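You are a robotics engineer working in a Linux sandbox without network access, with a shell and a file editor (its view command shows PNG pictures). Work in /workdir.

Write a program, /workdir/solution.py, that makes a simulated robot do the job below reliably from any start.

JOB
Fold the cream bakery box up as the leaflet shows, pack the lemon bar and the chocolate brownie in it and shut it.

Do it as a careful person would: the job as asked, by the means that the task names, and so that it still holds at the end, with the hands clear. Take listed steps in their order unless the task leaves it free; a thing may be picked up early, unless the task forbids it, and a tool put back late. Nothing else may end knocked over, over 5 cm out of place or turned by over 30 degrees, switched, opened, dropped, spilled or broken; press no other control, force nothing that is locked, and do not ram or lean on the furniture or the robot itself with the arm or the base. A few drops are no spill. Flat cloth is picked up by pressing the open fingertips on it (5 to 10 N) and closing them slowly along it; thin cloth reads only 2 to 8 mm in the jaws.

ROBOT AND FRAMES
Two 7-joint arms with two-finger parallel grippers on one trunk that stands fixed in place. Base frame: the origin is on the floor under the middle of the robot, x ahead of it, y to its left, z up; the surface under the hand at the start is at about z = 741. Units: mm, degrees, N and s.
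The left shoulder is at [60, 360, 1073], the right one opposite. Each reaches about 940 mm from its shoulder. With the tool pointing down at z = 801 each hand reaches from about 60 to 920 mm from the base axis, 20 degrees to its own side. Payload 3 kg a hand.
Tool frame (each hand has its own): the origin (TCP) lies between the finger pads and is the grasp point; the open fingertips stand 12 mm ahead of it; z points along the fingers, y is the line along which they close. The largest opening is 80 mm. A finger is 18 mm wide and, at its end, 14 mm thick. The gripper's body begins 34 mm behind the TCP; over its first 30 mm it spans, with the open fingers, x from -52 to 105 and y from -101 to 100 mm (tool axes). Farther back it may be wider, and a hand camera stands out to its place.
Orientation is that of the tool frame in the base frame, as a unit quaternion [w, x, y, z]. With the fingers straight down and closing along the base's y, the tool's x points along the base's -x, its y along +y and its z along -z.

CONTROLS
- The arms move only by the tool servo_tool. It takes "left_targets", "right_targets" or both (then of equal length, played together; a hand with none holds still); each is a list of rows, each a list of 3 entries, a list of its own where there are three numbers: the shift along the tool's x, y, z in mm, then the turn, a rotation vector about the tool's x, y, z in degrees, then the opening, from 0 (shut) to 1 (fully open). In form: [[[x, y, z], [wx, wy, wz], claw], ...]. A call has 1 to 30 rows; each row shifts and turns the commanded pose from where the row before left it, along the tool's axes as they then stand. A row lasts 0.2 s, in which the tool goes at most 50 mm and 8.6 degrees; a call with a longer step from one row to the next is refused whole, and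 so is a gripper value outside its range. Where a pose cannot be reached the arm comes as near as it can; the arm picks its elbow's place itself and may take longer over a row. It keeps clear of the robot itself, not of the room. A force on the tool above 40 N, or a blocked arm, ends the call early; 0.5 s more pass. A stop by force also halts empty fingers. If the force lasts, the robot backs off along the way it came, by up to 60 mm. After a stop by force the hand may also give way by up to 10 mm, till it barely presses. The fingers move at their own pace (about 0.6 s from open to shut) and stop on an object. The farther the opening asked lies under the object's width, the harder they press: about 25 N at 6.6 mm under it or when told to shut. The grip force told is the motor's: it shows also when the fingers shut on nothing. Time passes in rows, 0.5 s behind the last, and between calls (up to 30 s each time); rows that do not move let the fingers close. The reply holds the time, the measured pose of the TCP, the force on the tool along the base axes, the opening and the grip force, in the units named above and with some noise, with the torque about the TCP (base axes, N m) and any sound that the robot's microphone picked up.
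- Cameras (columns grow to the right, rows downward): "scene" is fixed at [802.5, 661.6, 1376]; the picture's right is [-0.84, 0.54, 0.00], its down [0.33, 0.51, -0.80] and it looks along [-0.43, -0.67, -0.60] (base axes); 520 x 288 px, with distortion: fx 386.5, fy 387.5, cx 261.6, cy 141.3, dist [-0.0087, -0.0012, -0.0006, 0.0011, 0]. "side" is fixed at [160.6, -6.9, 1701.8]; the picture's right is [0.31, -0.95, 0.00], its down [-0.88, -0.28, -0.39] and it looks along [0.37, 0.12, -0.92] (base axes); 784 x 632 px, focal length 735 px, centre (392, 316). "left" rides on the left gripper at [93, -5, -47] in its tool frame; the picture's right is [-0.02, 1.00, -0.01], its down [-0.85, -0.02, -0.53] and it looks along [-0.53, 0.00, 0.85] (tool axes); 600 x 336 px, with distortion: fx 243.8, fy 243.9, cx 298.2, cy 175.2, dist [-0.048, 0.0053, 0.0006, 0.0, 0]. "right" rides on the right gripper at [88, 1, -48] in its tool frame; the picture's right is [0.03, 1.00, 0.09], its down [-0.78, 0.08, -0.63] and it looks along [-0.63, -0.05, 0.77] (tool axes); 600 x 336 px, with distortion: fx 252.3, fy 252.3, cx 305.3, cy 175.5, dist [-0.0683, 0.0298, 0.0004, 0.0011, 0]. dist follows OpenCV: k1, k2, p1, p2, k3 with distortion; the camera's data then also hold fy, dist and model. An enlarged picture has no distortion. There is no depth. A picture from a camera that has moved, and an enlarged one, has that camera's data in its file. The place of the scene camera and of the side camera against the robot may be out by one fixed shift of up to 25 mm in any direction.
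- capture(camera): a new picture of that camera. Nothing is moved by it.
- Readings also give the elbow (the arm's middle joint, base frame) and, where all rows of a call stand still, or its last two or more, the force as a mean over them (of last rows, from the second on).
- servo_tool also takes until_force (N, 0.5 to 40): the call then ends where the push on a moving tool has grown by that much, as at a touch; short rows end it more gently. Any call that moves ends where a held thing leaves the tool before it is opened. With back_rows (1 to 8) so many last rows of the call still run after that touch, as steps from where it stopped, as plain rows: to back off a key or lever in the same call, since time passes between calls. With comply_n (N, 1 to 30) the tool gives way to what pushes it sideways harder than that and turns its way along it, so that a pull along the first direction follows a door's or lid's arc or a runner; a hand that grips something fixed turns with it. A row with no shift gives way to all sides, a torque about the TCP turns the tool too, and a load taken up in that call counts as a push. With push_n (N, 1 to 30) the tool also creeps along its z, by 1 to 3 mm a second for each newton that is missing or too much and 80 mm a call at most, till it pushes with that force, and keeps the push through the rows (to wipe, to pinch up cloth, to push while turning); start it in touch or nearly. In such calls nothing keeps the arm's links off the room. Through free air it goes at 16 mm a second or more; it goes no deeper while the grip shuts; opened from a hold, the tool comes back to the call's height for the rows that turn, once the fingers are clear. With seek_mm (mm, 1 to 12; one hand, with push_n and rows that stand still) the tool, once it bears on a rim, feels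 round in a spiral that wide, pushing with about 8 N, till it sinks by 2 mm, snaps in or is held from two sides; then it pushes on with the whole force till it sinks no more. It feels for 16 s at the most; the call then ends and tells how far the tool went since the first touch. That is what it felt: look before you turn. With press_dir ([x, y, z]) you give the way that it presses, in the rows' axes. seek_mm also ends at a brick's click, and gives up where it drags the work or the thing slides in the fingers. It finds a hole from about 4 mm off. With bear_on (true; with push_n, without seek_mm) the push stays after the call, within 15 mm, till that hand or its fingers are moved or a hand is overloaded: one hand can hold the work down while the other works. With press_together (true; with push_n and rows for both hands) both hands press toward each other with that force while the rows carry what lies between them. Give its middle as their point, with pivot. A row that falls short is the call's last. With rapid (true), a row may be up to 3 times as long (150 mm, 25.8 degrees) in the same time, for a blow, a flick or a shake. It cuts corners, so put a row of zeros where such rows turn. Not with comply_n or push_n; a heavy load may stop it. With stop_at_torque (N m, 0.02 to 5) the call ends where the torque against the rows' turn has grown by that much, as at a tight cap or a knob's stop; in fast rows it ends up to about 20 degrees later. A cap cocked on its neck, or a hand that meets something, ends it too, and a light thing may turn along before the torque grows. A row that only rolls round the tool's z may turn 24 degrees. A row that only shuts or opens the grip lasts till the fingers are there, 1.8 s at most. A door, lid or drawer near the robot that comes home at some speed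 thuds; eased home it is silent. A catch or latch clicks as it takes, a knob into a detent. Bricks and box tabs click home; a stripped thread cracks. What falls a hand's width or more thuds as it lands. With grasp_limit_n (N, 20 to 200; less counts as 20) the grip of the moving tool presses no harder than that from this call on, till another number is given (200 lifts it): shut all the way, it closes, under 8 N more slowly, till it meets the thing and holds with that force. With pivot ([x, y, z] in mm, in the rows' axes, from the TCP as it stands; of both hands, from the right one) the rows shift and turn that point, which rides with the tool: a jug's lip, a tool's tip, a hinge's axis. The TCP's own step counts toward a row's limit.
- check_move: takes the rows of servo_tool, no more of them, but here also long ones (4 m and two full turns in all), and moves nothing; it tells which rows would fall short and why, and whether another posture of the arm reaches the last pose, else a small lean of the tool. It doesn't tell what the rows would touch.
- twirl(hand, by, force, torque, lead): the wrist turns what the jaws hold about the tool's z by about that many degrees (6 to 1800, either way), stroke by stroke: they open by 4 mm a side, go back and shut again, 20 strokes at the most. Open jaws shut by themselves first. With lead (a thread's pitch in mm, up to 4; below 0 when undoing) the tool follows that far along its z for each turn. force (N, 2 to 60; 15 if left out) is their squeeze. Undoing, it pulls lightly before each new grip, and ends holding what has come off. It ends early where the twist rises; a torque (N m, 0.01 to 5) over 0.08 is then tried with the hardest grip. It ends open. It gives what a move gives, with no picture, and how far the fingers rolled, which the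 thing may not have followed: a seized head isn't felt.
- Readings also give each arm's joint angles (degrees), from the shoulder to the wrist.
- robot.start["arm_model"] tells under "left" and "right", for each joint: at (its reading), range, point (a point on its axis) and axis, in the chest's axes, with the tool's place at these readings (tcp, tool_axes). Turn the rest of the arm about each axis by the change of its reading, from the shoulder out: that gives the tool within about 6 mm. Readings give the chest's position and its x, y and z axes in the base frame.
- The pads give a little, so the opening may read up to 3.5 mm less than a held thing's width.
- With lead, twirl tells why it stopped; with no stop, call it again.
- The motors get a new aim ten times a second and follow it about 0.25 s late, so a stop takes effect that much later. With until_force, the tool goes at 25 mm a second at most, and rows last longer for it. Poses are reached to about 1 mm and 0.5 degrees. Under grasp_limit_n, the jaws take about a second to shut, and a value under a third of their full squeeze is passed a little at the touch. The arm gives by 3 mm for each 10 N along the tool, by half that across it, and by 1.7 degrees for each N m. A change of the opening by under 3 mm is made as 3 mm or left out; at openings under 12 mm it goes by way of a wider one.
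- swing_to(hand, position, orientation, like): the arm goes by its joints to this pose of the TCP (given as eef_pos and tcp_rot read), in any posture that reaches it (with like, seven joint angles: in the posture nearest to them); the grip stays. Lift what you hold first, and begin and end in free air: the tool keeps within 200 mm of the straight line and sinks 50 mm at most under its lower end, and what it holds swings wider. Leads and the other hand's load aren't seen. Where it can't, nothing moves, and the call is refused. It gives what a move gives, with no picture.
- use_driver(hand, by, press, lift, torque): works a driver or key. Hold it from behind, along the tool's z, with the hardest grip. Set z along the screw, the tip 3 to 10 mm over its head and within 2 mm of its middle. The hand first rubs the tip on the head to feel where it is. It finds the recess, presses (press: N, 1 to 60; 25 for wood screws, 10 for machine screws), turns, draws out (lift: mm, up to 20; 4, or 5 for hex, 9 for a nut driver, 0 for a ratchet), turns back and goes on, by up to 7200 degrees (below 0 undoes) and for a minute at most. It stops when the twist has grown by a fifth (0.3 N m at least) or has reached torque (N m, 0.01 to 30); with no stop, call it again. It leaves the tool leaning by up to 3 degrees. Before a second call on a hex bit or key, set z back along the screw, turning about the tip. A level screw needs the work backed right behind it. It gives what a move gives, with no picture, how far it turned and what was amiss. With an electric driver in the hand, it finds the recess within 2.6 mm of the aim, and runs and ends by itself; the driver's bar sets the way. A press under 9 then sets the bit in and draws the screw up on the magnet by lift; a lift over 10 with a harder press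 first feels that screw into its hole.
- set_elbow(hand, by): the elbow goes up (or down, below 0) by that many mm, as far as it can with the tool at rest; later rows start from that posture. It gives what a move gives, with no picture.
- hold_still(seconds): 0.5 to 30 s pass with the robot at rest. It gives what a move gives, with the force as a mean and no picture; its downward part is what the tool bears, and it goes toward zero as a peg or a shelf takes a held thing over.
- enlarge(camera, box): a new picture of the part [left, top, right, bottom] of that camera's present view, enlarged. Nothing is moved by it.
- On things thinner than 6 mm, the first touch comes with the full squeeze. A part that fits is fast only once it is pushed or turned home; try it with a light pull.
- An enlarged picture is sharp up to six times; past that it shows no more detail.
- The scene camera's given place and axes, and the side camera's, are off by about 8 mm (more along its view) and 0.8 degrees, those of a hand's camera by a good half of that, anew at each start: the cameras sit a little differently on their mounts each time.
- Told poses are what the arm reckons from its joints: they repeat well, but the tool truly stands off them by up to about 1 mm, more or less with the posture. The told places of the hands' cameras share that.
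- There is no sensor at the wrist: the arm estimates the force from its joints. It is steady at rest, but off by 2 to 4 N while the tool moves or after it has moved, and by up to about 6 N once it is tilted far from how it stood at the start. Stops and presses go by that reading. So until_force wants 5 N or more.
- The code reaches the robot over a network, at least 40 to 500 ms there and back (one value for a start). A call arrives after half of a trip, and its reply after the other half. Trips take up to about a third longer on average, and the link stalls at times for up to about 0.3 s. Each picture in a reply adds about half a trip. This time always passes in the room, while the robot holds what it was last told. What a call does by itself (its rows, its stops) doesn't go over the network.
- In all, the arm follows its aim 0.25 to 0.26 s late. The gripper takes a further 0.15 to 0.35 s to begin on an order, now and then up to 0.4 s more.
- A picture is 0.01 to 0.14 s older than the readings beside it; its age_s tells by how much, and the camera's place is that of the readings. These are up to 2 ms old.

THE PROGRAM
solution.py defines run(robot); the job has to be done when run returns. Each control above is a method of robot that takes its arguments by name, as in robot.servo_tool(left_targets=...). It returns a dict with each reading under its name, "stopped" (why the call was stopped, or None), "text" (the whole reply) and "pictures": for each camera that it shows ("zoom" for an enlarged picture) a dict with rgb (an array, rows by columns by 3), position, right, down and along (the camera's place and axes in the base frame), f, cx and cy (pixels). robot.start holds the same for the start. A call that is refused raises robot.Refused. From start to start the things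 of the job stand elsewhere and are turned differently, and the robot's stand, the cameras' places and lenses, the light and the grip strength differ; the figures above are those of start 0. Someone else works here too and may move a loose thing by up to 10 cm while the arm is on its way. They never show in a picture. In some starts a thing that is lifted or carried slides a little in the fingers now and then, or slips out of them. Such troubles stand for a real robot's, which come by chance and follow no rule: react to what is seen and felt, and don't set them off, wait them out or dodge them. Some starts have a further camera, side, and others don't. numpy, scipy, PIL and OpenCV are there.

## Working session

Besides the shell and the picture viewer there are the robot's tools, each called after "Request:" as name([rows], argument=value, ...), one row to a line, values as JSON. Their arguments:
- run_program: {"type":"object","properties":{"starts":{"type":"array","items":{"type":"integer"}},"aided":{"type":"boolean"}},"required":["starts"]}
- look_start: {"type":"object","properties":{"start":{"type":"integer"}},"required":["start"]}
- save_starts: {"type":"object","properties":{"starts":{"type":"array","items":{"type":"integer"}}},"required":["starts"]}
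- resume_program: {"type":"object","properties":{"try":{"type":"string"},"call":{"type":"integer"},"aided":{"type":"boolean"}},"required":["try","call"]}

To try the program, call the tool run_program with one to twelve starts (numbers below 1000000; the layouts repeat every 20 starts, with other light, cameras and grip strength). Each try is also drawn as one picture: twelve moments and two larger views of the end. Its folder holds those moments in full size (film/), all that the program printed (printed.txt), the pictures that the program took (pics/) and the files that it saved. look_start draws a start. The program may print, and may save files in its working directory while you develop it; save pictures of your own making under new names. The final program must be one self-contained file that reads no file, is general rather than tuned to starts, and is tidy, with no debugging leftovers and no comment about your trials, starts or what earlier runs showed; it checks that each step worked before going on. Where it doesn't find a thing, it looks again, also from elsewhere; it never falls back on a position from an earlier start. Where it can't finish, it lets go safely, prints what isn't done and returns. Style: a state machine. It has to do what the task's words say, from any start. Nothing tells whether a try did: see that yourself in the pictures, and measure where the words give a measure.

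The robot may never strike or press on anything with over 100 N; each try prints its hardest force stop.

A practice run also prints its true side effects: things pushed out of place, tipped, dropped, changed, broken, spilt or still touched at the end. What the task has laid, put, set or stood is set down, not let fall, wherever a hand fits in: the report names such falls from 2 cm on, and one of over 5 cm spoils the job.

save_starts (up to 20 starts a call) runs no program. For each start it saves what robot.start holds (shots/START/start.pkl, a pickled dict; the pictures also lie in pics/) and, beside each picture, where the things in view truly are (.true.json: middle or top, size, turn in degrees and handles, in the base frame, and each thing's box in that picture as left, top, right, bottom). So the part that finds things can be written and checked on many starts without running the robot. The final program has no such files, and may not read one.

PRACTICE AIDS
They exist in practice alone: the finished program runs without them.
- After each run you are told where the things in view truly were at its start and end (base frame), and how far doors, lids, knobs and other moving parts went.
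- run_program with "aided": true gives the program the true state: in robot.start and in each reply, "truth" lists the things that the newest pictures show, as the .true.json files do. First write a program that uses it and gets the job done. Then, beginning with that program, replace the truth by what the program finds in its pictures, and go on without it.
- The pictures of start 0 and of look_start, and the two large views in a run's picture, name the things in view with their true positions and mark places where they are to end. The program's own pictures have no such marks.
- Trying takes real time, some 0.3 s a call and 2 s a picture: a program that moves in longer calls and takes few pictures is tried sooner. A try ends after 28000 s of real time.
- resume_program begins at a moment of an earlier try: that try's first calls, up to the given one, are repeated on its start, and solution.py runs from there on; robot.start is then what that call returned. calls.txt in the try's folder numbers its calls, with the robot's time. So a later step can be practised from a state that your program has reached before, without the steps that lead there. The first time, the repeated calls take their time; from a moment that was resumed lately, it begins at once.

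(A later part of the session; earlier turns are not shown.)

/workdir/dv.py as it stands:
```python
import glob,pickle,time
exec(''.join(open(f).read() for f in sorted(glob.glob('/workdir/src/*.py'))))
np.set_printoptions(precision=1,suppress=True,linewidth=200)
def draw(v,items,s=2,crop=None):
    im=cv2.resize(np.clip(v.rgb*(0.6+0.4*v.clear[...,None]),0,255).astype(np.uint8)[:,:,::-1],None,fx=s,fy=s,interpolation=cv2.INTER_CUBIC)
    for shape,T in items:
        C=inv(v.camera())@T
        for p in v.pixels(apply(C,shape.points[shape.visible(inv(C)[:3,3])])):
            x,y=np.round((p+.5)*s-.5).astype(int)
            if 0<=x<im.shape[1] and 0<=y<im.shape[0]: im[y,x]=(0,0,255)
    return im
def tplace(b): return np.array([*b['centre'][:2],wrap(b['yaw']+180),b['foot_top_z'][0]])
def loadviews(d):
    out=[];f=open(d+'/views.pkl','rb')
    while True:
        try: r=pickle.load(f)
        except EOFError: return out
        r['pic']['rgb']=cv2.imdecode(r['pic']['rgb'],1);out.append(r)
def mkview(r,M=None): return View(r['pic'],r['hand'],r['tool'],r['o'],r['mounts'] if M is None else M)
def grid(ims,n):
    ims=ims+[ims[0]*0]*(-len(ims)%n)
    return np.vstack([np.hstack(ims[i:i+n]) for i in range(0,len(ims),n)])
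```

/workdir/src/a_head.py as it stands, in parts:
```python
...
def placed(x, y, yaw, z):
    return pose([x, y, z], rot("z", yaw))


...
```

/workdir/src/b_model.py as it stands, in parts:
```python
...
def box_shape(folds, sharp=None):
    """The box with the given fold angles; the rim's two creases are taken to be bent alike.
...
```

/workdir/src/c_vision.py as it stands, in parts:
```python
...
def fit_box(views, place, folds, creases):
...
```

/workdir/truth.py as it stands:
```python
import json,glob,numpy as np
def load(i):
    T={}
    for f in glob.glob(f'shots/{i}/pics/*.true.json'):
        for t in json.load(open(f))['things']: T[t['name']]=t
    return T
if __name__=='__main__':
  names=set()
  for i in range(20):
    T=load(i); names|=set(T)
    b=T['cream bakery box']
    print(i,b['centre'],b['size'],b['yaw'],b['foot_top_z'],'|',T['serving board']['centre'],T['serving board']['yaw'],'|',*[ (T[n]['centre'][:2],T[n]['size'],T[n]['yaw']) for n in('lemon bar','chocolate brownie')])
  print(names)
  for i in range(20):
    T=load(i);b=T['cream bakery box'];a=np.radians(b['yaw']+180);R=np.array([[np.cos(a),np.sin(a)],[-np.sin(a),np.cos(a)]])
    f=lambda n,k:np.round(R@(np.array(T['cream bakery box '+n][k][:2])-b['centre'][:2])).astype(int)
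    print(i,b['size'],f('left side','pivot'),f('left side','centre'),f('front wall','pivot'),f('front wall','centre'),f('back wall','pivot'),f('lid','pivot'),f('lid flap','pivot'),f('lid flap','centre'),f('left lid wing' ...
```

```bash
cd /workdir && python3 - <<'E'
import cv2,glob,json,numpy as np
a=[cv2.imread('runs/072_start60/film/'+f) for f in('09_885s.png','10_1035s.png')];print(a[0].shape)
cv2.imwrite('o.png',np.hstack(a))
for f in glob.glob('shots/*/pics/*.true.json'):
    for t in json.load(open(f))['things']:
        if 'leaflet' in t['name']: print(f,t)
from dv import *
for d in glob.glob('runs/072*'):
    R=loadviews(d);print(d,R[-1]['truth'].get('bakery box leaflet'))
E
sed -n 30,50p arm.py
```

```text
(400, 640, 3)
shots/3/pics/000_side.true.json {'name': 'bakery box leaflet', 'centre': [806.0, -132.0, 870.0], 'size': [420.0, 193.0, 265.0], 'yaw': -93.0, 'tilt': 0, 'foot_top_z': [737.0, 1002.0], 'box': [219, 0, 557, 166]}
shots/3/pics/000_scene.true.json {'name': 'bakery box leaflet', 'centre': [806.0, -132.0, 870.0], 'size': [420.0, 193.0, 265.0], 'yaw': -93.0, 'tilt': 0, 'foot_top_z': [737.0, 1002.0], 'box': [235, 135, 413, 291]}
shots/3/pics/000_right.true.json {'name': 'bakery box leaflet', 'centre': [806.0, -132.0, 870.0], 'size': [420.0, 193.0, 265.0], 'yaw': -93.0, 'tilt': 0, 'foot_top_z': [737.0, 1002.0], 'box': [266, 185, 613, 343]}
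shots/3/pics/000_left.true.json {'name': 'bakery box leaflet', 'centre': [806.0, -132.0, 870.0], 'size': [420.0, 193.0, 265.0], 'yaw': -93.0, 'tilt': 0, 'foot_top_z': [737.0, 1002.0], 'box': [-36, 157, 163, 349]}
shots/5/pics/000_side.true.json {'name': 'bakery box leaflet', 'centre': [780.0, -269.0, 878.0], 'size': [420.0, 193.0, 265.0], 'yaw': -96.0, 'tilt': 0, 'foot_top_z': [746.0, 1011.0], 'box': [445, 200, 611, 355]}
shots/5/pics/000_scene.true.json {'name': 'bakery box leaflet', 'centre': [780.0, -269.0, 878.0], 'size': [420.0, 193.0, 265.0], 'yaw': -96.0, 'tilt': 0, 'foot_top_z': [746.0, 1011.0], 'box': [273, 65, 407, 175]}
shots/5/pics/000_right.true.json {'name': 'bakery box leaflet', 'centre': [780.0, -269.0, 878.0], 'size': [420.0, 193.0, 265.0], 'yaw': -96.0, 'tilt': 0, 'foot_top_z': [746.0, 1011.0], 'box': [228, 179, 532, 363]}
shots/5/pics/000_left.true.json {'name': 'bakery box leaflet', 'centre': [780.0, -269.0, 878.0], 'size': [420.0, 193.0, 265.0], 'yaw': -96.0, 'tilt': 0, 'foot_top_z': [746.0, 1011.0], 'box': [-15, 131, 209, 339]}
shots/17/pics/000_side.true.json {'name': 'bakery box leaflet', 'centre': [818.0, -135.0, 875.0], 'size': [420.0, 193.0, 265.0], 'yaw': -86.0, 'tilt': 0, 'foot_top_z': [742.0, 1008.0], 'box': [420, 163, 636, 397]}
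shots/17/pics/000_scene.true.json {'name': 'bakery box leaflet', 'centre': [818.0, -135.0, 875.0], 'size': [420.0, 193.0, 265.0], 'yaw': -86.0, 'tilt': 0, 'foot_top_z': [742.0, 1008.0], 'box': [302, 48, 471, 195]}
shots/17/pics/000_right.true.json {'name': 'bakery box leaflet', 'centre': [818.0, -135.0, 875.0], 'size': [420.0, 193.0, 265.0], 'yaw': -86.0, 'tilt': 0, 'foot_top_z': [742.0, 1008.0], 'box': [164, 140, 513, 340]}
shots/17/pics/000_left.true.json {'name': 'bakery box leaflet', 'centre': [818.0, -135.0, 875.0], 'size': [420.0, 193.0, 265.0], 'yaw': -86.0, 'tilt': 0, 'foot_top_z': [742.0, 1008.0], 'box': [-29, 227, 198, 341]}
shots/9/pics/000_side.true.json {'name': 'bakery box leaflet', 'centre': [840.0, -198.0, 882.0], 'size': [420.0, 193.0, 265.0], 'yaw': -80.0, 'tilt': 0, 'foot_top_z': [749.0, 1015.0], 'box': [441, 124, 665, 378]}
shots/9/pics/000_scene.true.json {'name': 'bakery box leaflet', 'centre': [840.0, -198.0, 882.0], 'size': [420.0, 193.0, 265.0], 'yaw': -80.0, 'tilt': 0, 'foot_top_z': [749.0, 1015.0], 'box': [293, 45, 444, 195]}
shots/9/pics/000_right.true.json {'name': 'bakery box leaflet', 'centre': [840.0, -198.0, 882.0], 'size': [420.0, 193.0, 265.0], 'yaw': -80.0, 'tilt': 0, 'foot_top_z': [749.0, 1015.0], 'box': [152, 171, 457, 354]}
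shots/9/pics/000_left.true.json {'name': 'bakery box leaflet', 'centre': [840.0, -198.0, 882.0], 'size': [420.0, 193.0, 265.0], 'yaw': -80.0, 'tilt': 0, 'foot_top_z': [749.0, 1015.0], 'box': [-28, 176, 206, 346]}
shots/11/pics/000_side.true.json {'name': 'bakery box leaflet', 'centre': [778.0, -271.0, 873.0], 'size': [420.0, 193.0, 265.0], 'yaw': -84.0, 'tilt': 0, 'foot_top_z': [740.0, 1006.0], 'box': [202, 126, 398, 339]}
shots/11/pics/000_scene.true.json {'name': 'bakery box leaflet', 'centre': [778.0, -271.0, 873.0], 'size': [420.0, 193.0, 265.0], 'yaw': -84.0, 'tilt': 0, 'foot_top_z': [740.0, 1006.0], 'box': [122, -3, 278, 154]}
shots/11/pics/000_right.true.json {'name': 'bakery box leaflet', 'centre': [778.0, -271.0, 873.0], 'size': [420.0, 193.0, 265.0], 'yaw': -84.0, 'tilt': 0, 'foot_top_z': [740.0, 1006.0], 'box': [296, 174, 636, 387]}
shots/11/pics/000_left.true.json {'name': 'bakery box leaflet', 'centre': [778.0, -271.0, 873.0], 'size': [420.0, 193.0, 265.0], 'yaw': -84.0, 'tilt': 0, 'foot_top_z': [740.0, 1006.0], 'box': [-13, 74, 174, 342]}
shots/13/pics/000_side.true.json {'name': 'bakery box leaflet', 'centre': [787.0, -66.0, 877.0], 'size': [420.0, 193.0, 265.0], 'yaw': -82.0, 'tilt': 0, 'foot_top_z': [744.0, 1009.0], 'box': [41, 43, 333, 375]}
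shots/13/pics/000_scene.true.json {'name': 'bakery box leaflet', 'centre': [787.0, -66.0, 877.0], 'size': [420.0, 193.0, 265.0], 'yaw': -82.0, 'tilt': 0, 'foot_top_z': [744.0, 1009.0], 'box': [262, 32, 416, 165]}
shots/13/pics/000_right.true.json {'name': 'bakery box leaflet', 'centre': [787.0, -66.0, 877.0], 'size': [420.0, 193.0, 265.0], 'yaw': -82.0, 'tilt': 0, 'foot_top_z': [744.0, 1009.0], 'box': [252, 128, 629, 353]}
shots/13/pics/000_left.true.json {'name': 'bakery box leaflet', 'centre': [787.0, -66.0, 877.0], 'size': [420.0, 193.0, 265.0], 'yaw': -82.0, 'tilt': 0, 'foot_top_z': [744.0, 1009.0], 'box': [-25, 179, 244, 346]}
shots/19/pics/000_side.true.json {'name': 'bakery box leaflet', 'centre': [812.0, -7.0, 875.0], 'size': [420.0, 193.0, 265.0], 'yaw': -72.0, 'tilt': 0, 'foot_top_z': [742.0, 1008.0], 'box': [467, 172, 752, 411]}
shots/19/pics/000_scene.true.json {'name': 'bakery box leaflet', 'centre': [812.0, -7.0, 875.0], 'size': [420.0, 193.0, 265.0], 'yaw': -72.0, 'tilt': 0, 'foot_top_z': [742.0, 1008.0], 'box': [338, 59, 448, 222]}
shots/19/pics/000_right.true.json {'name': 'bakery box leaflet', 'centre': [812.0, -7.0, 875.0], 'size': [420.0, 193.0, 265.0], 'yaw': -72.0, 'tilt': 0, 'foot_top_z': [742.0, 1008.0], 'box': [269, 136, 613, 351]}
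shots/19/pics/000_left.true.json {'name': 'bakery box leaflet', 'centre': [812.0, -7.0, 875.0], 'size': [420.0, 193.0, 265.0], 'yaw': -72.0, 'tilt': 0, 'foot_top_z': [742.0, 1008.0], 'box': [13, 130, 273, 337]}
shots/1/pics/000_side.true.json {'name': 'bakery box leaflet', 'centre': [890.0, -21.0, 880.0], 'size': [420.0, 193.0, 265.0], 'yaw': -78.0, 'tilt': 0, 'foot_top_z': [747.0, 1013.0], 'box': [0, 330, 358, 632]}
shots/1/pics/000_scene.true.json {'name': 'bakery box leaflet', 'centre': [890.0, -21.0, 880.0], 'size': [420.0, 193.0, 265.0], 'yaw': -78.0, 'tilt': 0, 'foot_top_z': [747.0, 1013.0], 'box': [261, 41, 427, 178]}
shots/1/pics/000_right.true.json {'name': 'bakery box leaflet', 'centre': [890.0, -21.0, 880.0], 'size': [420.0, 193.0, 265.0], 'yaw': -78.0, 'tilt': 0, 'foot_top_z': [747.0, 1013.0], 'box': [238, 191, 608, 357]}
shots/1/pics/000_left.true.json {'name': 'bakery box leaflet', 'centre': [890.0, -21.0, 880.0], 'size': [420.0, 193.0, 265.0], 'yaw': -78.0, 'tilt': 0, 'foot_top_z': [747.0, 1013.0], 'box': [-35, 227, 253, 371]}
runs/072_start67 {'name': 'bakery box leaflet', 'centre': [804.0, -114.0, 871.0], 'size': [420.0, 193.0, 265.0], 'yaw': -107.0, 'tilt': 0, 'foot_top_z': [739.0, 1004.0]}
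runs/072_start60 {'name': 'bakery box leaflet', 'centre': [842.0, 15.0, 874.0], 'size': [420.0, 193.0, 265.0], 'yaw': -96.0, 'tilt': 0, 'foot_top_z': [741.0, 1007.0]}
runs/072_start64 {'name': 'bakery box leaflet', 'centre': [1011.0, -178.0, 865.0], 'size': [420.0, 193.0, 265.0], 'yaw': -73.0, 'tilt': 0, 'foot_top_z': [732.0, 998.0]}
runs/072_start66 {'name': 'bakery box leaflet', 'centre': [885.0, -186.0, 875.0], 'size': [420.0, 193.0, 265.0], 'yaw': -96.0, 'tilt': 0, 'foot_top_z': [742.0, 1008.0]}
runs/072_start62 {'name': 'bakery box leaflet', 'centre': [836.0, -90.0, 874.0], 'size': [420.0, 193.0, 265.0], 'yaw': -77.0, 'tilt': 0, 'foot_top_z': [741.0, 1007.0]}
runs/072_start63 {'name': 'bakery box leaflet', 'centre': [806.0, -132.0, 870.0], 'size': [420.0, 193.0, 265.0], 'yaw': -93.0, 'tilt': 0, 'foot_top_z': [737.0, 1002.0]}
runs/072_start61 {'name': 'bakery box leaflet', 'centre': [890.0, -21.0, 880.0], 'size': [420.0, 193.0, 265.0], 'yaw': -78.0, 'tilt': 0, 'foot_top_z': [747.0, 1013.0]}
runs/072_start65 {'name': 'bakery box leaflet', 'centre': [780.0, -269.0, 878.0], 'size': [420.0, 193.0, 265.0], 'yaw': -96.0, 'tilt': 0, 'foot_top_z': [746.0, 1011.0]}
    X,P,A=fk(h,q);S,E3,E,W=P[0],P[2],P[3],P[4];f=A[4]*np.sign(A[4]@(W-E));y=A[5]*SIDE;z=X[:3,2];t=X[:3,3];ty=X[:3,1];tx=X[:3,0]
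    segs=[('up',S,E3,60),('el',E-60*A[3],E+60*A[3],58),('fa',E,W-270*f,58),('fa',W-270*f,W-200*f,56),('fb',W-200*f+40*y,W+85*y,45),('w',W-10*y,W+70*y,48),
      ('m7',t-245*z,t-140*z,48),('hand',t-66*z-72*ty,t-66*z+72*ty,33),('box',t-60*z-30*tx-25*ty,t-60*z-30*tx+25*ty,24),('cam',t-55*z+90*tx-25*ty,t-55*z+90*tx+25*ty,20)]
    C=[];N=[]
    for n,a,b,r in segs:
        k=int(np.linalg.norm(b-a)/20)+2;C+=[np.c_[np.linspace(a,b,k),np.full(k,r)]];N+=[n]*k
    return np.vstack(C),N
SIDE=1
def gap(ql,qr,hands=False):
    a,na=balls('left',ql);b,nb=balls('right',qr)
    D=np.linalg.norm(a[:,None,:3]-b[None,:,:3],axis=2)-a[:,None,3]-b[None,:,3]
    H=('hand','box','cam')
    if not hands: D[np.ix_(np.isin(na,H),np.isin(nb,H))]=999
    i,j=np.unravel_index(D.argmin(),D.shape);return round(D[i,j]),na[i],nb[j]
def follow(h,q,T,n=12):
    "min-norm tracking to T (chest frame)"
    q=np.array(q,float);A0=fk(h,q)[0];rv=Rot.from_matrix(A0[:3,:3].T@T[:3,:3]).as_rotvec()
    for s in np.linspace(0,1,n+1)[1:]:
        G=pose(A0[:3,3]+s*(T-A0)[:3,3],A0[:3,:3]@Rot.from_rotvec(s*rv).as_matrix())
        for i in range(3):
            X,P,A=fk(h,q);e=np.r_[(G-X)[:3,3]/300,Rot.from_matrix(G[:3,:3]@X[:3,:3].T).as_rotvec()]
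```

View /workdir/o.png

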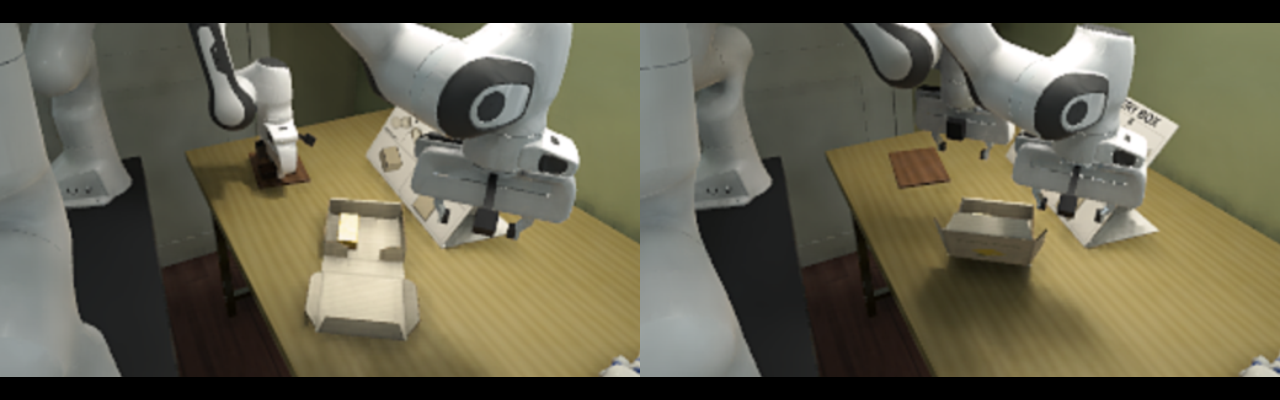

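```bash
cd /workdir; cat mkmaps.py; cat t8.py; python3 - <<'E'
from dv import *
R=[r for r in loadviews('runs/072_start67') if r['state']=='fold the far side'][-2:]
vs=[mkview(r) for r in R];r=R[-1];ims=[]
for a in (88,113):
    s,p,f=fit_box(vs,r['tplace']*[1,1,1,0]+[0,0,0,r['place'][3]],{**r['folds'],('side',1):a},[('side',1)]);print(s,p-r['tplace'],f)
    ims+=[draw(v,[(box_shape(f),placed(*p))] if a>100 else [],1.3) for v in vs]
print(r['tf']);cv2.imwrite('o.png',grid(ims,2))
E
```

```text
from dv import *
import os
from truth import load
flat=box_shape({});out=pickle.load(open('maps.pkl','rb')) if os.path.exists('maps.pkl') else {}
for d in sorted(glob.glob('runs/0[5-9]*_start*')+glob.glob('runs/1*_start*'))[::-1]:
    n=int(d[5:8]);s=int(d.split('start')[1])%20
    if s in out or n<54: continue
    if n==54:
        V,T=pickle.load(open(d+'/views.pkl','rb'));M={h:np.zeros(6) for h in HANDS}
        vs=[View(c,c['hand'],c['tool'],80,M) for c in V];p=tplace(T['cream bakery box'])
        def model(q):
            M[LEFT],M[RIGHT]=q[:6],q[6:];return flat,placed(*p)
        snap(vs,model,np.zeros(12),[5,5,5,.6,.6,.6]*2)
    else:
        R=loadviews(d)
        if len(R)<9 or R[0]['n']>8: continue
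        vs=[mkview(r,R[-1]['mounts']) for r in R[:8]];p=R[8]['place']
    out[s]=(vars(Tabletop(vs,p)),p,load(s))
pickle.dump(out,open('maps.pkl','wb'));print(sorted(out))
from dv import *
import sys
for d in sys.argv[1:]:
  for dd in sorted(glob.glob('runs/'+d+'*')):
    R=loadviews(dd);print(dd)
    for a,b in zip(R,R[1:]):
        if b['n']==a['n']+1 and any('look:' in x for x in a['by']) and b['tplace'] is not None:
            vs=[mkview(a),mkview(b)];j=Job.__new__(Job);j.place=a['place'].copy();tf=dict(b['tf']);j.folds=dict(a['folds']);tf['inner']=(tf['rim']+tf['inner'])/2
            w,*g=STATES[a['state']];n=w.__name__
            c={'fold_side':('side',*g),'fold_ear':('ear',*g),'fold_front':'front','fold_wing':('wing',*g),'fold_flap':'flap'}.get(n,'back' if 'lid' in n else None)
            if c is None: continue
            t=time.time();ok,j.place,j.folds=find_box(vs,j.place,j.folds,[c]);ok=round(ok,2);print(a['n'],ok,j.place-b['tplace'],c,[(round(j.angle(k)),round(tf[k])) for k in {c,CHAINED.get(c,c)}],round(time.time()-t,1))
0.8533259343152191 [ 0.2 -0.4 -0.4 -0.3] {('side', -1): np.float64(89.57728282807936), ('ear', -1, -1): np.float64(-17.440964587717808), ('ear', -1, 1): np.float64(-12.930331277757913), ('side', 1): np.float64(87.06419278831844), ('ear', 1, -1): np.float64(-14.511937205526351), ('ear', 1, 1): np.float64(-13.481414872406509)}
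0.8612482124182379 [-0.1 -0.4 -0.5 -0.3] {('side', -1): np.float64(89.57728282807936), ('ear', -1, -1): np.float64(-17.440964587717808), ('ear', -1, 1): np.float64(-12.930331277757913), ('side', 1): np.float64(112.59219939597146), ('ear', 1, -1): np.float64(-12.99857656246733), ('ear', 1, 1): np.float64(-15.920507731967072)}
{('side', 1): 87.1, ('side', -1): 87.1, ('ear', 1, 1): -13.2, ('ear', -1, 1): -13.2, ('ear', 1, -1): -13.2, ('ear', -1, -1): -13.2, 'front': 0.0, 'rim': -0.0, 'inner': -0.0, 'back': -0.0, 'lid': 0.0, 'flap': -0.0, ('wing', 1): 0.0, ('wing', -1): 0.0}
```

View /workdir/o.png

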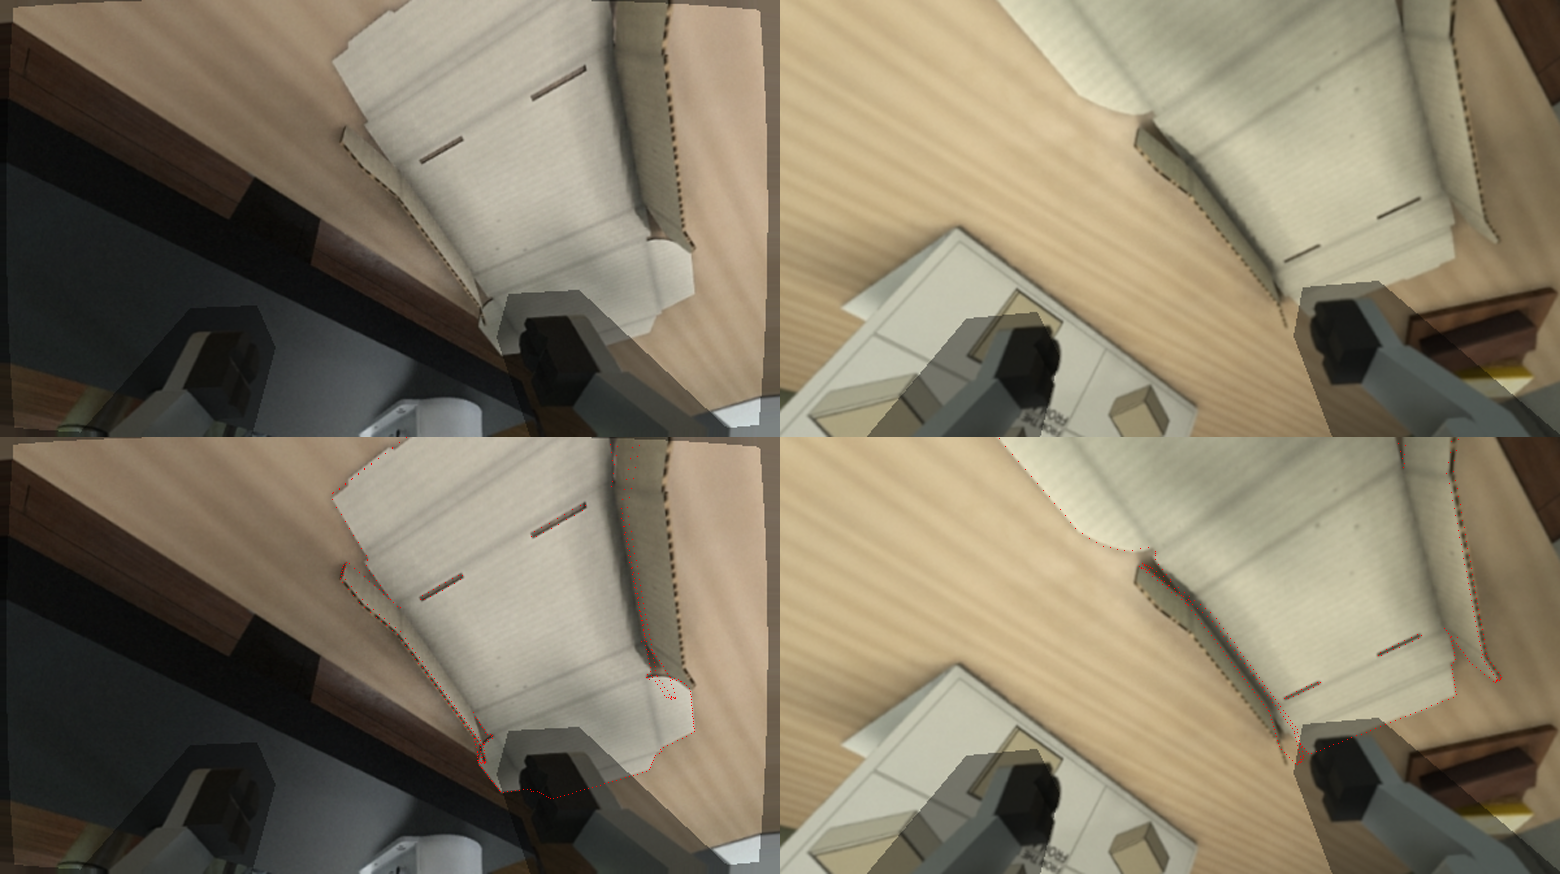

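```bash
cd /workdir && wc -l src/*.py && cat src/a_head.py src/b_model.py src/c_vision.py
```

```text
   89 src/a_head.py
  141 src/b_model.py
  210 src/c_vision.py
  155 src/d_plan.py
  200 src/e_arms.py
  315 src/f_job.py
  108 src/f_pack.py
  102 src/g_job2.py
   45 src/h_run.py
 1365 total
"""Fold the bakery box, pack the lemon bar and the brownie in it and shut it.

Box frame: origin on the table under the middle of the box's floor, u across the box, v toward its
front wall, z up.  The right hand works on the +u side, the left hand on the -u side.
Lengths are in mm, angles in degrees.
"""
import re
from contextlib import suppress
from itertools import product

import cv2
import numpy as np
from numpy.linalg import inv, norm
from scipy.spatial.transform import Rotation

LEFT, RIGHT = HANDS = ("left", "right")
HAND_ON = {-1: LEFT, 1: RIGHT}
DOWN = np.diag([-1.0, 1.0, -1.0])
FINGER = 14.0             # thickness of a fingertip
TIP = (0, 0, 12)          # tool point between the fingertips
OUTER = (0, 54, 12)       # outer edge of one open fingertip
HOVER = 65.0              # height of the fingertips between steps


class Trouble(Exception):
    """A step did not go as planned."""


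class Bump(Trouble):
    """A move was stopped by force."""


# ------------------------------------------------------------------ geometry

def sin(a):
    return np.sin(np.radians(a))


def cos(a):
    return np.cos(np.radians(a))


def rot(axis, a):
    return Rotation.from_euler(axis, a, degrees=True).as_matrix()


def spin(vector):
    return Rotation.from_rotvec(vector, degrees=True).as_matrix()


def unspin(R):
    return Rotation.from_matrix(R).as_rotvec(degrees=True)


def down(yaw):
    """Orientation of a tool that points straight down."""
    return rot("z", yaw) @ DOWN


def pose(p, R=np.eye(3)):
    T = np.eye(4)
    T[:3, :3], T[:3, 3] = R, p
    return T


def placed(x, y, yaw, z):
    return pose([x, y, z], rot("z", yaw))


def shifted(T, d):
    return pose(T[:3, 3] + d, T[:3, :3])


def about(point, R):
    return pose(point - R @ point, R)


def apply(T, points):
    return np.asarray(points, float) @ T[:3, :3].T + T[:3, 3]


def wrap(a, period=360):
    return (a + period / 2) % period - period / 2


def span(half, step):
    return np.arange(-(half // step), half // step + 1) * step


# ------------------------------------------------------------------ models of the things

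CARD = 3.0
BOARD = 10.0
BAR = np.array([100.0, 48.0, 27.0])
BAR_STIFFNESS = 0.7       # N per mm
LEMON, BROWNIE = "lemon bar", "brownie"


def mirrored(half):
    return half + [(-u, v) for u, v in half[::-1]]


def cut_pattern():
    """name: (parent, point on the crease, direction away from the parent, outline), all in the flat blank."""
    panels = {
        "floor": (None, None, None, mirrored([(81.5, -76.5), (81.5, 76.5)])),
        "front": ("floor", (0, 76.5), (0, 1), mirrored([(82.8, 76.5), (82.8, 120)])),
        "rim": ("front", (0, 120), (0, 1), mirrored([(78.7, 120), (78.7, 127)])),
        "inner": ("rim", (0, 127), (0, 1), mirrored([(78.3, 127), (75.8, 169.3)])),
        "back": ("floor", (0, -76.5), (0, -1), mirrored([(81.3, -119.3), (81.3, -76.5)])),
        "lid": ("back", (0, -119.3), (0, -1), mirrored([(77, -262.5), (77, -119.3)])),
        "flap": ("lid", (0, -262.5), (0, -1), mirrored([(60, -296.3), (71.5, -262.5)])),
    }
    for s in (-1, 1):
        def half(*points):
            return [(s * u, v) for u, v in points]
        panels["side", s] = ("floor", (s * 81.5, 0), (s, 0),
                             half((81.5, -73.5), (124.6, -73.5), (124.6, 73.5), (81.5, 73.5)))
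        panels["wing", s] = ("lid", (s * 77, 0), (s, 0),
                             half((77, -254.5), (111.4, -242), (111.4, -164), (106, -148), (93, -133), (77, -126)))
        for e, end in ((1, 129.8), (-1, -123.3)):
            panels["ear", s, e] = (("side", s), (0, e * 73.5), (0, e),
                                   half((84.5, e * 73.5), (122.6, e * 73.5), (122.6, end - e * 20), (112.4, end), (84.5, end)))
    return panels


PANELS = cut_pattern()
SLOTS = [[(s * 26.5, 68.2), (s * 62.7, 68.2), (s * 62.7, 72.4), (s * 26.5, 72.4)] for s in (-1, 1)]
CHAINED = {"front": "inner", "back": "lid"}    # creases that move together


def family(name):
    """A panel and all that hang on it."""
    return [name] + [n for child, panel in PANELS.items() if panel[0] == name for n in family(child)]


def ring(outline, z):
    return np.c_[outline, np.full(len(outline), z)]


def along(starts, ends, pitch):
    """Sample points and unit tangents on the given segments."""
    points, tangents = [], []
    for a, b in zip(starts, ends):
        n = int(round(norm(b - a) / pitch))
        points += [a + (b - a) * (k + 0.5) / n for k in range(n)]
        tangents += [(b - a) / norm(b - a)] * n
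    return np.array(points), np.array(tangents)


def around(corners, pitch=5):
    return along(corners, np.roll(corners, -1, 0), pitch)


class Shape:
    """Edge samples of a thing, with the convex faces that can hide them."""

    def __init__(self):
        self.points, self.tangents, self.owners, self.faces = np.empty((0, 3)), np.empty((0, 3)), [], []

    def add(self, owner, points, tangents, T=np.eye(4)):
        self.points = np.r_[self.points, apply(T, points)]
        self.tangents = np.r_[self.tangents, tangents @ T[:3, :3].T]
        self.owners += [owner] * len(points)

    def part(self, owners):
        return np.array([o in owners for o in self.owners])

    def visible(self, eye):
        seen = np.ones(len(self.points), bool)
        for face in self.faces:
            normal = np.cross(face[1] - face[0], face[2] - face[1])
            normal /= norm(normal)
            above, eye_above = (self.points - face[0]) @ normal, (eye - face[0]) @ normal
            behind = np.flatnonzero(seen & (above * np.sign(eye_above) < -0.3))
            p = self.points[behind]
            hit = p + (eye - p) * (above[behind] / (above[behind] - eye_above))[:, None]
            inward = np.cross(normal, np.roll(face, -1, 0) - face)
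            seen[behind] = (hit @ inward.T < (face * inward).sum(1)).any(1)
        return seen


def panel_edges(name):
    """Samples on both faces of a panel, and for each the panel whose crease it lies on, if any."""
    rings = [ring(PANELS[name][3], z) for z in (0, CARD)] + [ring(s, CARD) for s in SLOTS if name == "floor"]
    points, tangents = map(np.concatenate, zip(*map(around, rings)))
    creases = {}
    for other, (parent, origin, out, outline) in PANELS.items():
        if parent is not None and name in (other, parent):
            low, high = np.min(outline, 0) - 0.1, np.max(outline, 0) + 0.1
            within = ((points[:, :2] > low) & (points[:, :2] < high)).all(1)
            creases[other] = within & (abs((points[:, :2] - origin) @ out) < 0.1)
    return points, tangents, creases


EDGES = {name: panel_edges(name) for name in PANELS}


def box_shape(folds, sharp=None):
    """The box with the given fold angles; the rim's two creases are taken to be bent alike.

    Only the creases in `sharp` (the well folded ones) show as edges.
    """
    sharp = [name for name in folds if folds[name] > 40] if sharp is None else list(sharp)
    folds, sharp = {**folds, "rim": folds.get("inner", 0.0)}, sharp + ["rim"] * ("inner" in sharp)
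    shape, frames = Shape(), {}
    for name, (parent, origin, out, outline) in PANELS.items():
        T = np.eye(4)
        if parent is not None:
            axis = np.array([out[1], -out[0], 0])
            T = frames[parent] @ about(np.r_[origin, CARD / 2], spin(axis * folds.get(name, 0.0)))
        frames[name] = T
        points, tangents, creases = EDGES[name]
        keep = ~np.any([on & (other not in sharp) for other, on in creases.items()], 0)
        shape.add(name, points[keep], tangents[keep], T)
        shape.faces += [apply(T, ring(outline, z)) for z in (0, CARD)]
    return shape


def block_shape(size):
    """A block that stands on z = 0, its length along x."""
    foot, top = (ring(mirrored([(0.5, -0.5), (0.5, 0.5)]), z) * BAR for z in (0, 1))
    shape = Shape()
    for owner, (points, tangents) in (("foot", around(foot, 4)), ("top", around(top, 4)), ("post", along(foot, top, 4))):
        shape.add(owner, points * size / BAR, tangents)
    walls = [np.array([foot[i - 1], foot[i], top[i], top[i - 1]]) for i in range(4)]
    shape.faces = [face * size / BAR for face in [top] + walls]
    return shape


# ------------------------------------------------------------------ finding models in pictures

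SEEN = 0.45               # least edge support of a thing that counts as found
BAR_SURE, BAR_LIKELY = 0.86, 0.66    # the same for a bar, whose plain outline is more easily mimicked
WIDE_WINDOWS = (7, 7, 6, 6, 5, 5, 4, 4, 3, 3, 2, 2, 1.5, 1.5, 1.5)


class View:
    """One picture of a hand camera, with its map of oriented edges.

    `mounts` holds each camera's correction (shift and turn in its own axes) and is shared by all views.
    """

    def __init__(self, picture, hand, tool, opening, mounts):
        self.hand, self.mounts = hand, mounts
        self.told = pose(picture["position"], spin(unspin(np.c_[picture["right"], picture["down"], picture["along"]])))
        self.focal = np.array([picture["f"], picture.get("fy", picture["f"])], np.float32)
        self.centre = np.array([picture["cx"], picture["cy"]], np.float32)
        K = np.r_[np.c_[np.diag(self.focal), self.centre], [[0, 0, 1]]]
        rgb = np.asarray(picture["rgb"], np.float32)
        maps = cv2.initUndistortRectifyMap(K, np.array(picture.get("dist", [0.0] * 5)), None, K, rgb.shape[1::-1], cv2.CV_32F)
        self.rgb = cv2.remap(rgb, *maps, cv2.INTER_LINEAR, borderMode=cv2.BORDER_REPLICATE)
        self.clear = cv2.remap(np.ones(rgb.shape[:2], np.uint8), *maps, cv2.INTER_NEAREST)
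        for s in (-1, 1):
            finger = [(x, s * (opening / 2 + y), z) for x in (-11, 11) for y, z in ((-3, 14), (17, 14), (-3, -36), (32, -36))]
            outline = cv2.convexHull(self.pixels(apply(inv(self.told) @ tool, finger)).astype(np.int32))
            cv2.fillConvexPoly(self.clear, outline, 0)
        shade = np.log(cv2.GaussianBlur(self.rgb, (0, 0), 0.7) + 20)
        gx, gy = (cv2.Scharr(shade, cv2.CV_32F, *d) / 32 for d in ((1, 0), (0, 1)))
        doubled = np.dstack([(gx * gx - gy * gy).mean(2), 2 * (gx * gy).mean(2)])
        slope = np.sqrt(norm(doubled, axis=2))
        noise = 3 * np.median(slope) + 0.004
        self.edges = doubled * (self.clear * np.sqrt(np.minimum(slope / noise, 4)) / (slope ** 2 + noise ** 2))[..., None]

    def camera(self):
        mount = self.mounts[self.hand]
        return self.told @ pose(mount[:3], spin(mount[3:]))

    def pixels(self, points):
        """Project points that are given in the camera's axes."""
        return points[..., :2] / np.maximum(points[..., 2:], 5) * self.focal + self.centre

    def trace(self, points, tangents):
        """Pixels and unit normals of edge samples that are given in the camera's axes."""
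        run = tangents[..., :2] * points[..., 2:] - points[..., :2] * tangents[..., 2:]
        run = run / (np.hypot(run[..., :1], run[..., 1:]) + 1e-6)
        return self.pixels(points), np.stack([-run[..., 1], run[..., 0]], -1)

    def field(self, blur):
        """Edge map and clear-view mask; a blurred edge keeps its height."""
        edges = cv2.GaussianBlur(self.edges, (0, 0), blur) * np.hypot(1, blur / 1.5) if blur else self.edges
        return np.dstack([edges, self.clear]).astype(np.float32)

    def colours(self, points):
        """Colour at base-frame points (rows x columns x 3), and whether each is in clear view."""
        pixels = self.pixels(apply(inv(self.camera()), points))
        return sample(self.rgb, pixels), sample(self.clear, pixels) > 0


def sample(image, pixels):
    return cv2.remap(image, np.ascontiguousarray(pixels, np.float32), None, cv2.INTER_LINEAR)


def response(field, pixels, normals):
    """How strong an edge with these normals is at these pixels, and whether they are in clear view."""
    values, nx, ny = sample(field, pixels), normals[..., 0], normals[..., 1]
    return values[..., 0] * (nx * nx - ny * ny) + values[..., 1] * 2 * nx * ny, values[..., 2]


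def scores(views, shape, place, xs=(0,), ys=(0,), yaws=(0,), blur=0.0, every=1, only=True):
    """Edge support of a shape on a grid of offsets (yaw, x, y) from a place; `blur` is in mm."""
    x, y, yaw, z = place
    offsets = np.array([(a, b, 0) for a in xs for b in ys], np.float32)
    total, count, possible = np.zeros((len(yaws), len(offsets))), 0, 1
    for view in views:
        camera = view.camera()
        field = view.field(blur * view.focal[0] / norm(camera[:3, 3] - [x, y, z]))
        moves, clear = (offsets @ camera[:3, :3]).astype(np.float32)[:, None], np.zeros_like(total)
        for i, turn in enumerate(yaws):
            T = inv(camera) @ placed(x, y, yaw + turn, z)
            if i % 4 == 0:
                seen = np.flatnonzero(shape.visible(inv(T)[:3, 3]) & only)[::every]
            if len(seen):
                points = apply(T, shape.points[seen]).astype(np.float32) + moves
                strength, ok = response(field, *view.trace(points, (shape.tangents[seen] @ T[:3, :3].T).astype(np.float32)))
                total[i] += strength.sum(1)
                clear[i] = ok.sum(1)
        count, possible = count + clear, possible + len(seen)
    return (total / (0.75 * count + 0.25 * possible)).reshape(len(yaws), len(xs), len(ys))


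def search(views, shape, place, reach, turn, step, only=True):
    """The best supported place within `reach` mm and `turn` degrees, on a grid of about `step` mm."""
    radius = np.sqrt((shape.points[:, :2] ** 2).sum(1).mean())
    xs, yaws = span(reach, step), span(turn, np.degrees(step / radius))
    table = scores(views, shape, place, xs, xs, yaws, blur=0.5 * step, every=1 + int(step // 2), only=only)
    k, i, j = np.unravel_index(table.argmax(), table.shape)
    return np.add(place, [xs[i], xs[j], yaws[k], 0])


def snap(views, model, start, slack, windows=(3, 3, 2.5, 2, 2, 1.5, 1.5, 1.5)):
    """Pull a model onto the nearest edges.

    model(q) gives a shape and its pose in the base frame; `slack` is how far each parameter may be off.
    """
    q, slack, steps = np.array(start, float), np.array(slack, float), np.arange(-7, 7.1, 0.5)
    fields = [view.field(0) for view in views]

    def traces(q, seen=None):
        shape, T = model(q)
        Ts = [inv(view.camera()) @ T for view in views]
        seen = seen or [shape.visible(inv(T)[:3, 3]) for T in Ts]
        return [v.trace(apply(T, shape.points[s]), shape.tangents[s] @ T[:3, :3].T) for v, T, s in zip(views, Ts, seen)], seen

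    for window in windows:
        now, seen = traces(q)
        profile = np.concatenate([response(f, p[:, None] + steps[:, None] * n[:, None], n[:, None])[0]
                                  for f, (p, n) in zip(fields, now)])
        pull = np.maximum(profile, 0) ** 2 * np.exp(-0.5 * (steps / window) ** 2)
        miss, weight = pull @ steps / (pull.sum(1) + 1e-6), np.minimum(pull.max(1), 1)
        pixels, normals = map(np.concatenate, zip(*now))
        J = np.array([((np.concatenate([p for p, _ in traces(q + 0.01 * d, seen)[0]]) - pixels) * normals).sum(1) * 100
                      for d in np.diag(slack)]).T
        JW = J.T * weight / 10
        q += slack * np.linalg.solve(JW @ J + np.eye(len(q)), 1.3 * JW @ miss - (q - start) / slack)
    model(q)
    return q


def find_box(views, place, folds, creases):
    """Edge support, place and folds of the box; the named creases may stand at any angle."""
    shape = box_shape(folds)
    sure = ~shape.part([name for crease in creases for name in family(crease)])
    near, far = (search(views, shape, p, 10, 4, 2.5, sure) for p in (place, search(views, shape, place, 130, 36, 10)))
    fits = [fit_box(views, p, guess, creases) for p in [near] + [far] * int(norm(far - near) > 5)
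            for guess in [folds] + [guess_fold(views, p, folds, crease) for crease in creases]]
    return max(fits, key=lambda fit: fit[0])


def guess_fold(views, place, folds, crease):
    """The folds with this crease at its best supported angle."""
    def support(angles):
        shape = box_shape({**folds, **angles})
        return scores(views, shape, place, blur=len(angles), only=shape.part(family(crease))).item()

    if crease in CHAINED:
        options = [{crease: a, CHAINED[crease]: b} for a in range(0, 100, 5) for b in range(0, 100, 5)]
    else:
        options = [{crease: a} for a in range(-30 * (crease[0] == "ear"), 135, 3)]
    return {**folds, **max(options, key=support)}


def fit_box(views, place, folds, creases):
    folds = dict(folds)
    moved = [name for crease in creases for name in {crease, CHAINED.get(crease, crease)}]
    moved += [name for name in PANELS if name[0] == "ear" and PANELS[name][0] in creases]
    sharp = [name for name in folds if folds[name] > 40]

    def model(q):
        folds.update(zip(moved, q[3:]))
        return box_shape(folds, sharp), placed(*q[:3], place[3])

    q = snap(views, model, [*place[:3], *[folds.get(name, 0) for name in moved]], [4, 4, 2] + [8] * len(moved))
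    place = np.r_[q[:3], place[3]]
    return scores(views, model(q)[0], place).item(), place, folds


def find_bars(views, centre, reach, levels, least):
    """The lemon bar (pale top) and the brownie near `centre`, each as x, y, yaw, z, length, width, height."""
    def sized(q):
        return np.r_[q[:4], q[4] * BAR[:2] / BAR[0], q[5]]

    xs, yaws, found = span(reach, 5), np.arange(0, 180, 7.5), []
    table = scores(views, block_shape(BAR), [*centre, 0, levels[0]], xs, xs, yaws, blur=2.5, every=2)
    for _ in range(6):
        k, i, j = np.unravel_index(table.argmax(), table.shape)
        table[:, np.hypot(*np.meshgrid(xs - xs[i], xs - xs[j], indexing="ij")) < 35] = 0
        for z, length in product(levels, (BAR[0] - 5, BAR[0] + 5)):
            bar = sized(snap(views, lambda q: (block_shape(sized(q)[4:]), placed(*q[:4])),
                             np.r_[centre + xs[[i, j]], yaws[k], z, length, BAR[2]], [5, 5, 6, 1, 4, 1], WIDE_WINDOWS))
            found.append((scores(views, block_shape(bar[4:]), bar[:4]).item(), bar))
    bars = {}
    for support, bar in sorted(found, key=lambda item: -item[0]):
        if support > least and all(gap(bar, other) > -4 for other in bars.values()):
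            bars.setdefault(LEMON if paleness(views, bar) > 0.62 else BROWNIE, bar)
    return bars


def footprint(bar, scale=0.5):
    """A grid of points on a bar's top."""
    grid = np.dstack([*np.meshgrid(np.linspace(-scale, scale, 15), np.linspace(-scale, scale, 7)), np.ones((7, 15))])
    return apply(placed(*bar[:4]), grid * bar[4:])


def distance(points, bar):
    """Least level distance of the points from a bar; below zero inside it."""
    out = abs(apply(inv(placed(*bar[:4])), points)[..., :2]) - bar[4:6] / 2
    return (norm(np.maximum(out, 0), axis=-1) + np.minimum(out.max(-1), 0)).min()


def gap(bar, other):
    return distance(footprint(bar), other)


def paleness(views, bar):
    """Brightness of a bar's top against the brightest in the picture."""
    tops = [(view.colours(footprint(bar, 0.35)), np.percentile(view.rgb[..., 1], 98)) for view in views]
    return np.median(np.concatenate([colour[clear][:, 1] / white for (colour, clear), white in tops] + [[0]]))
```

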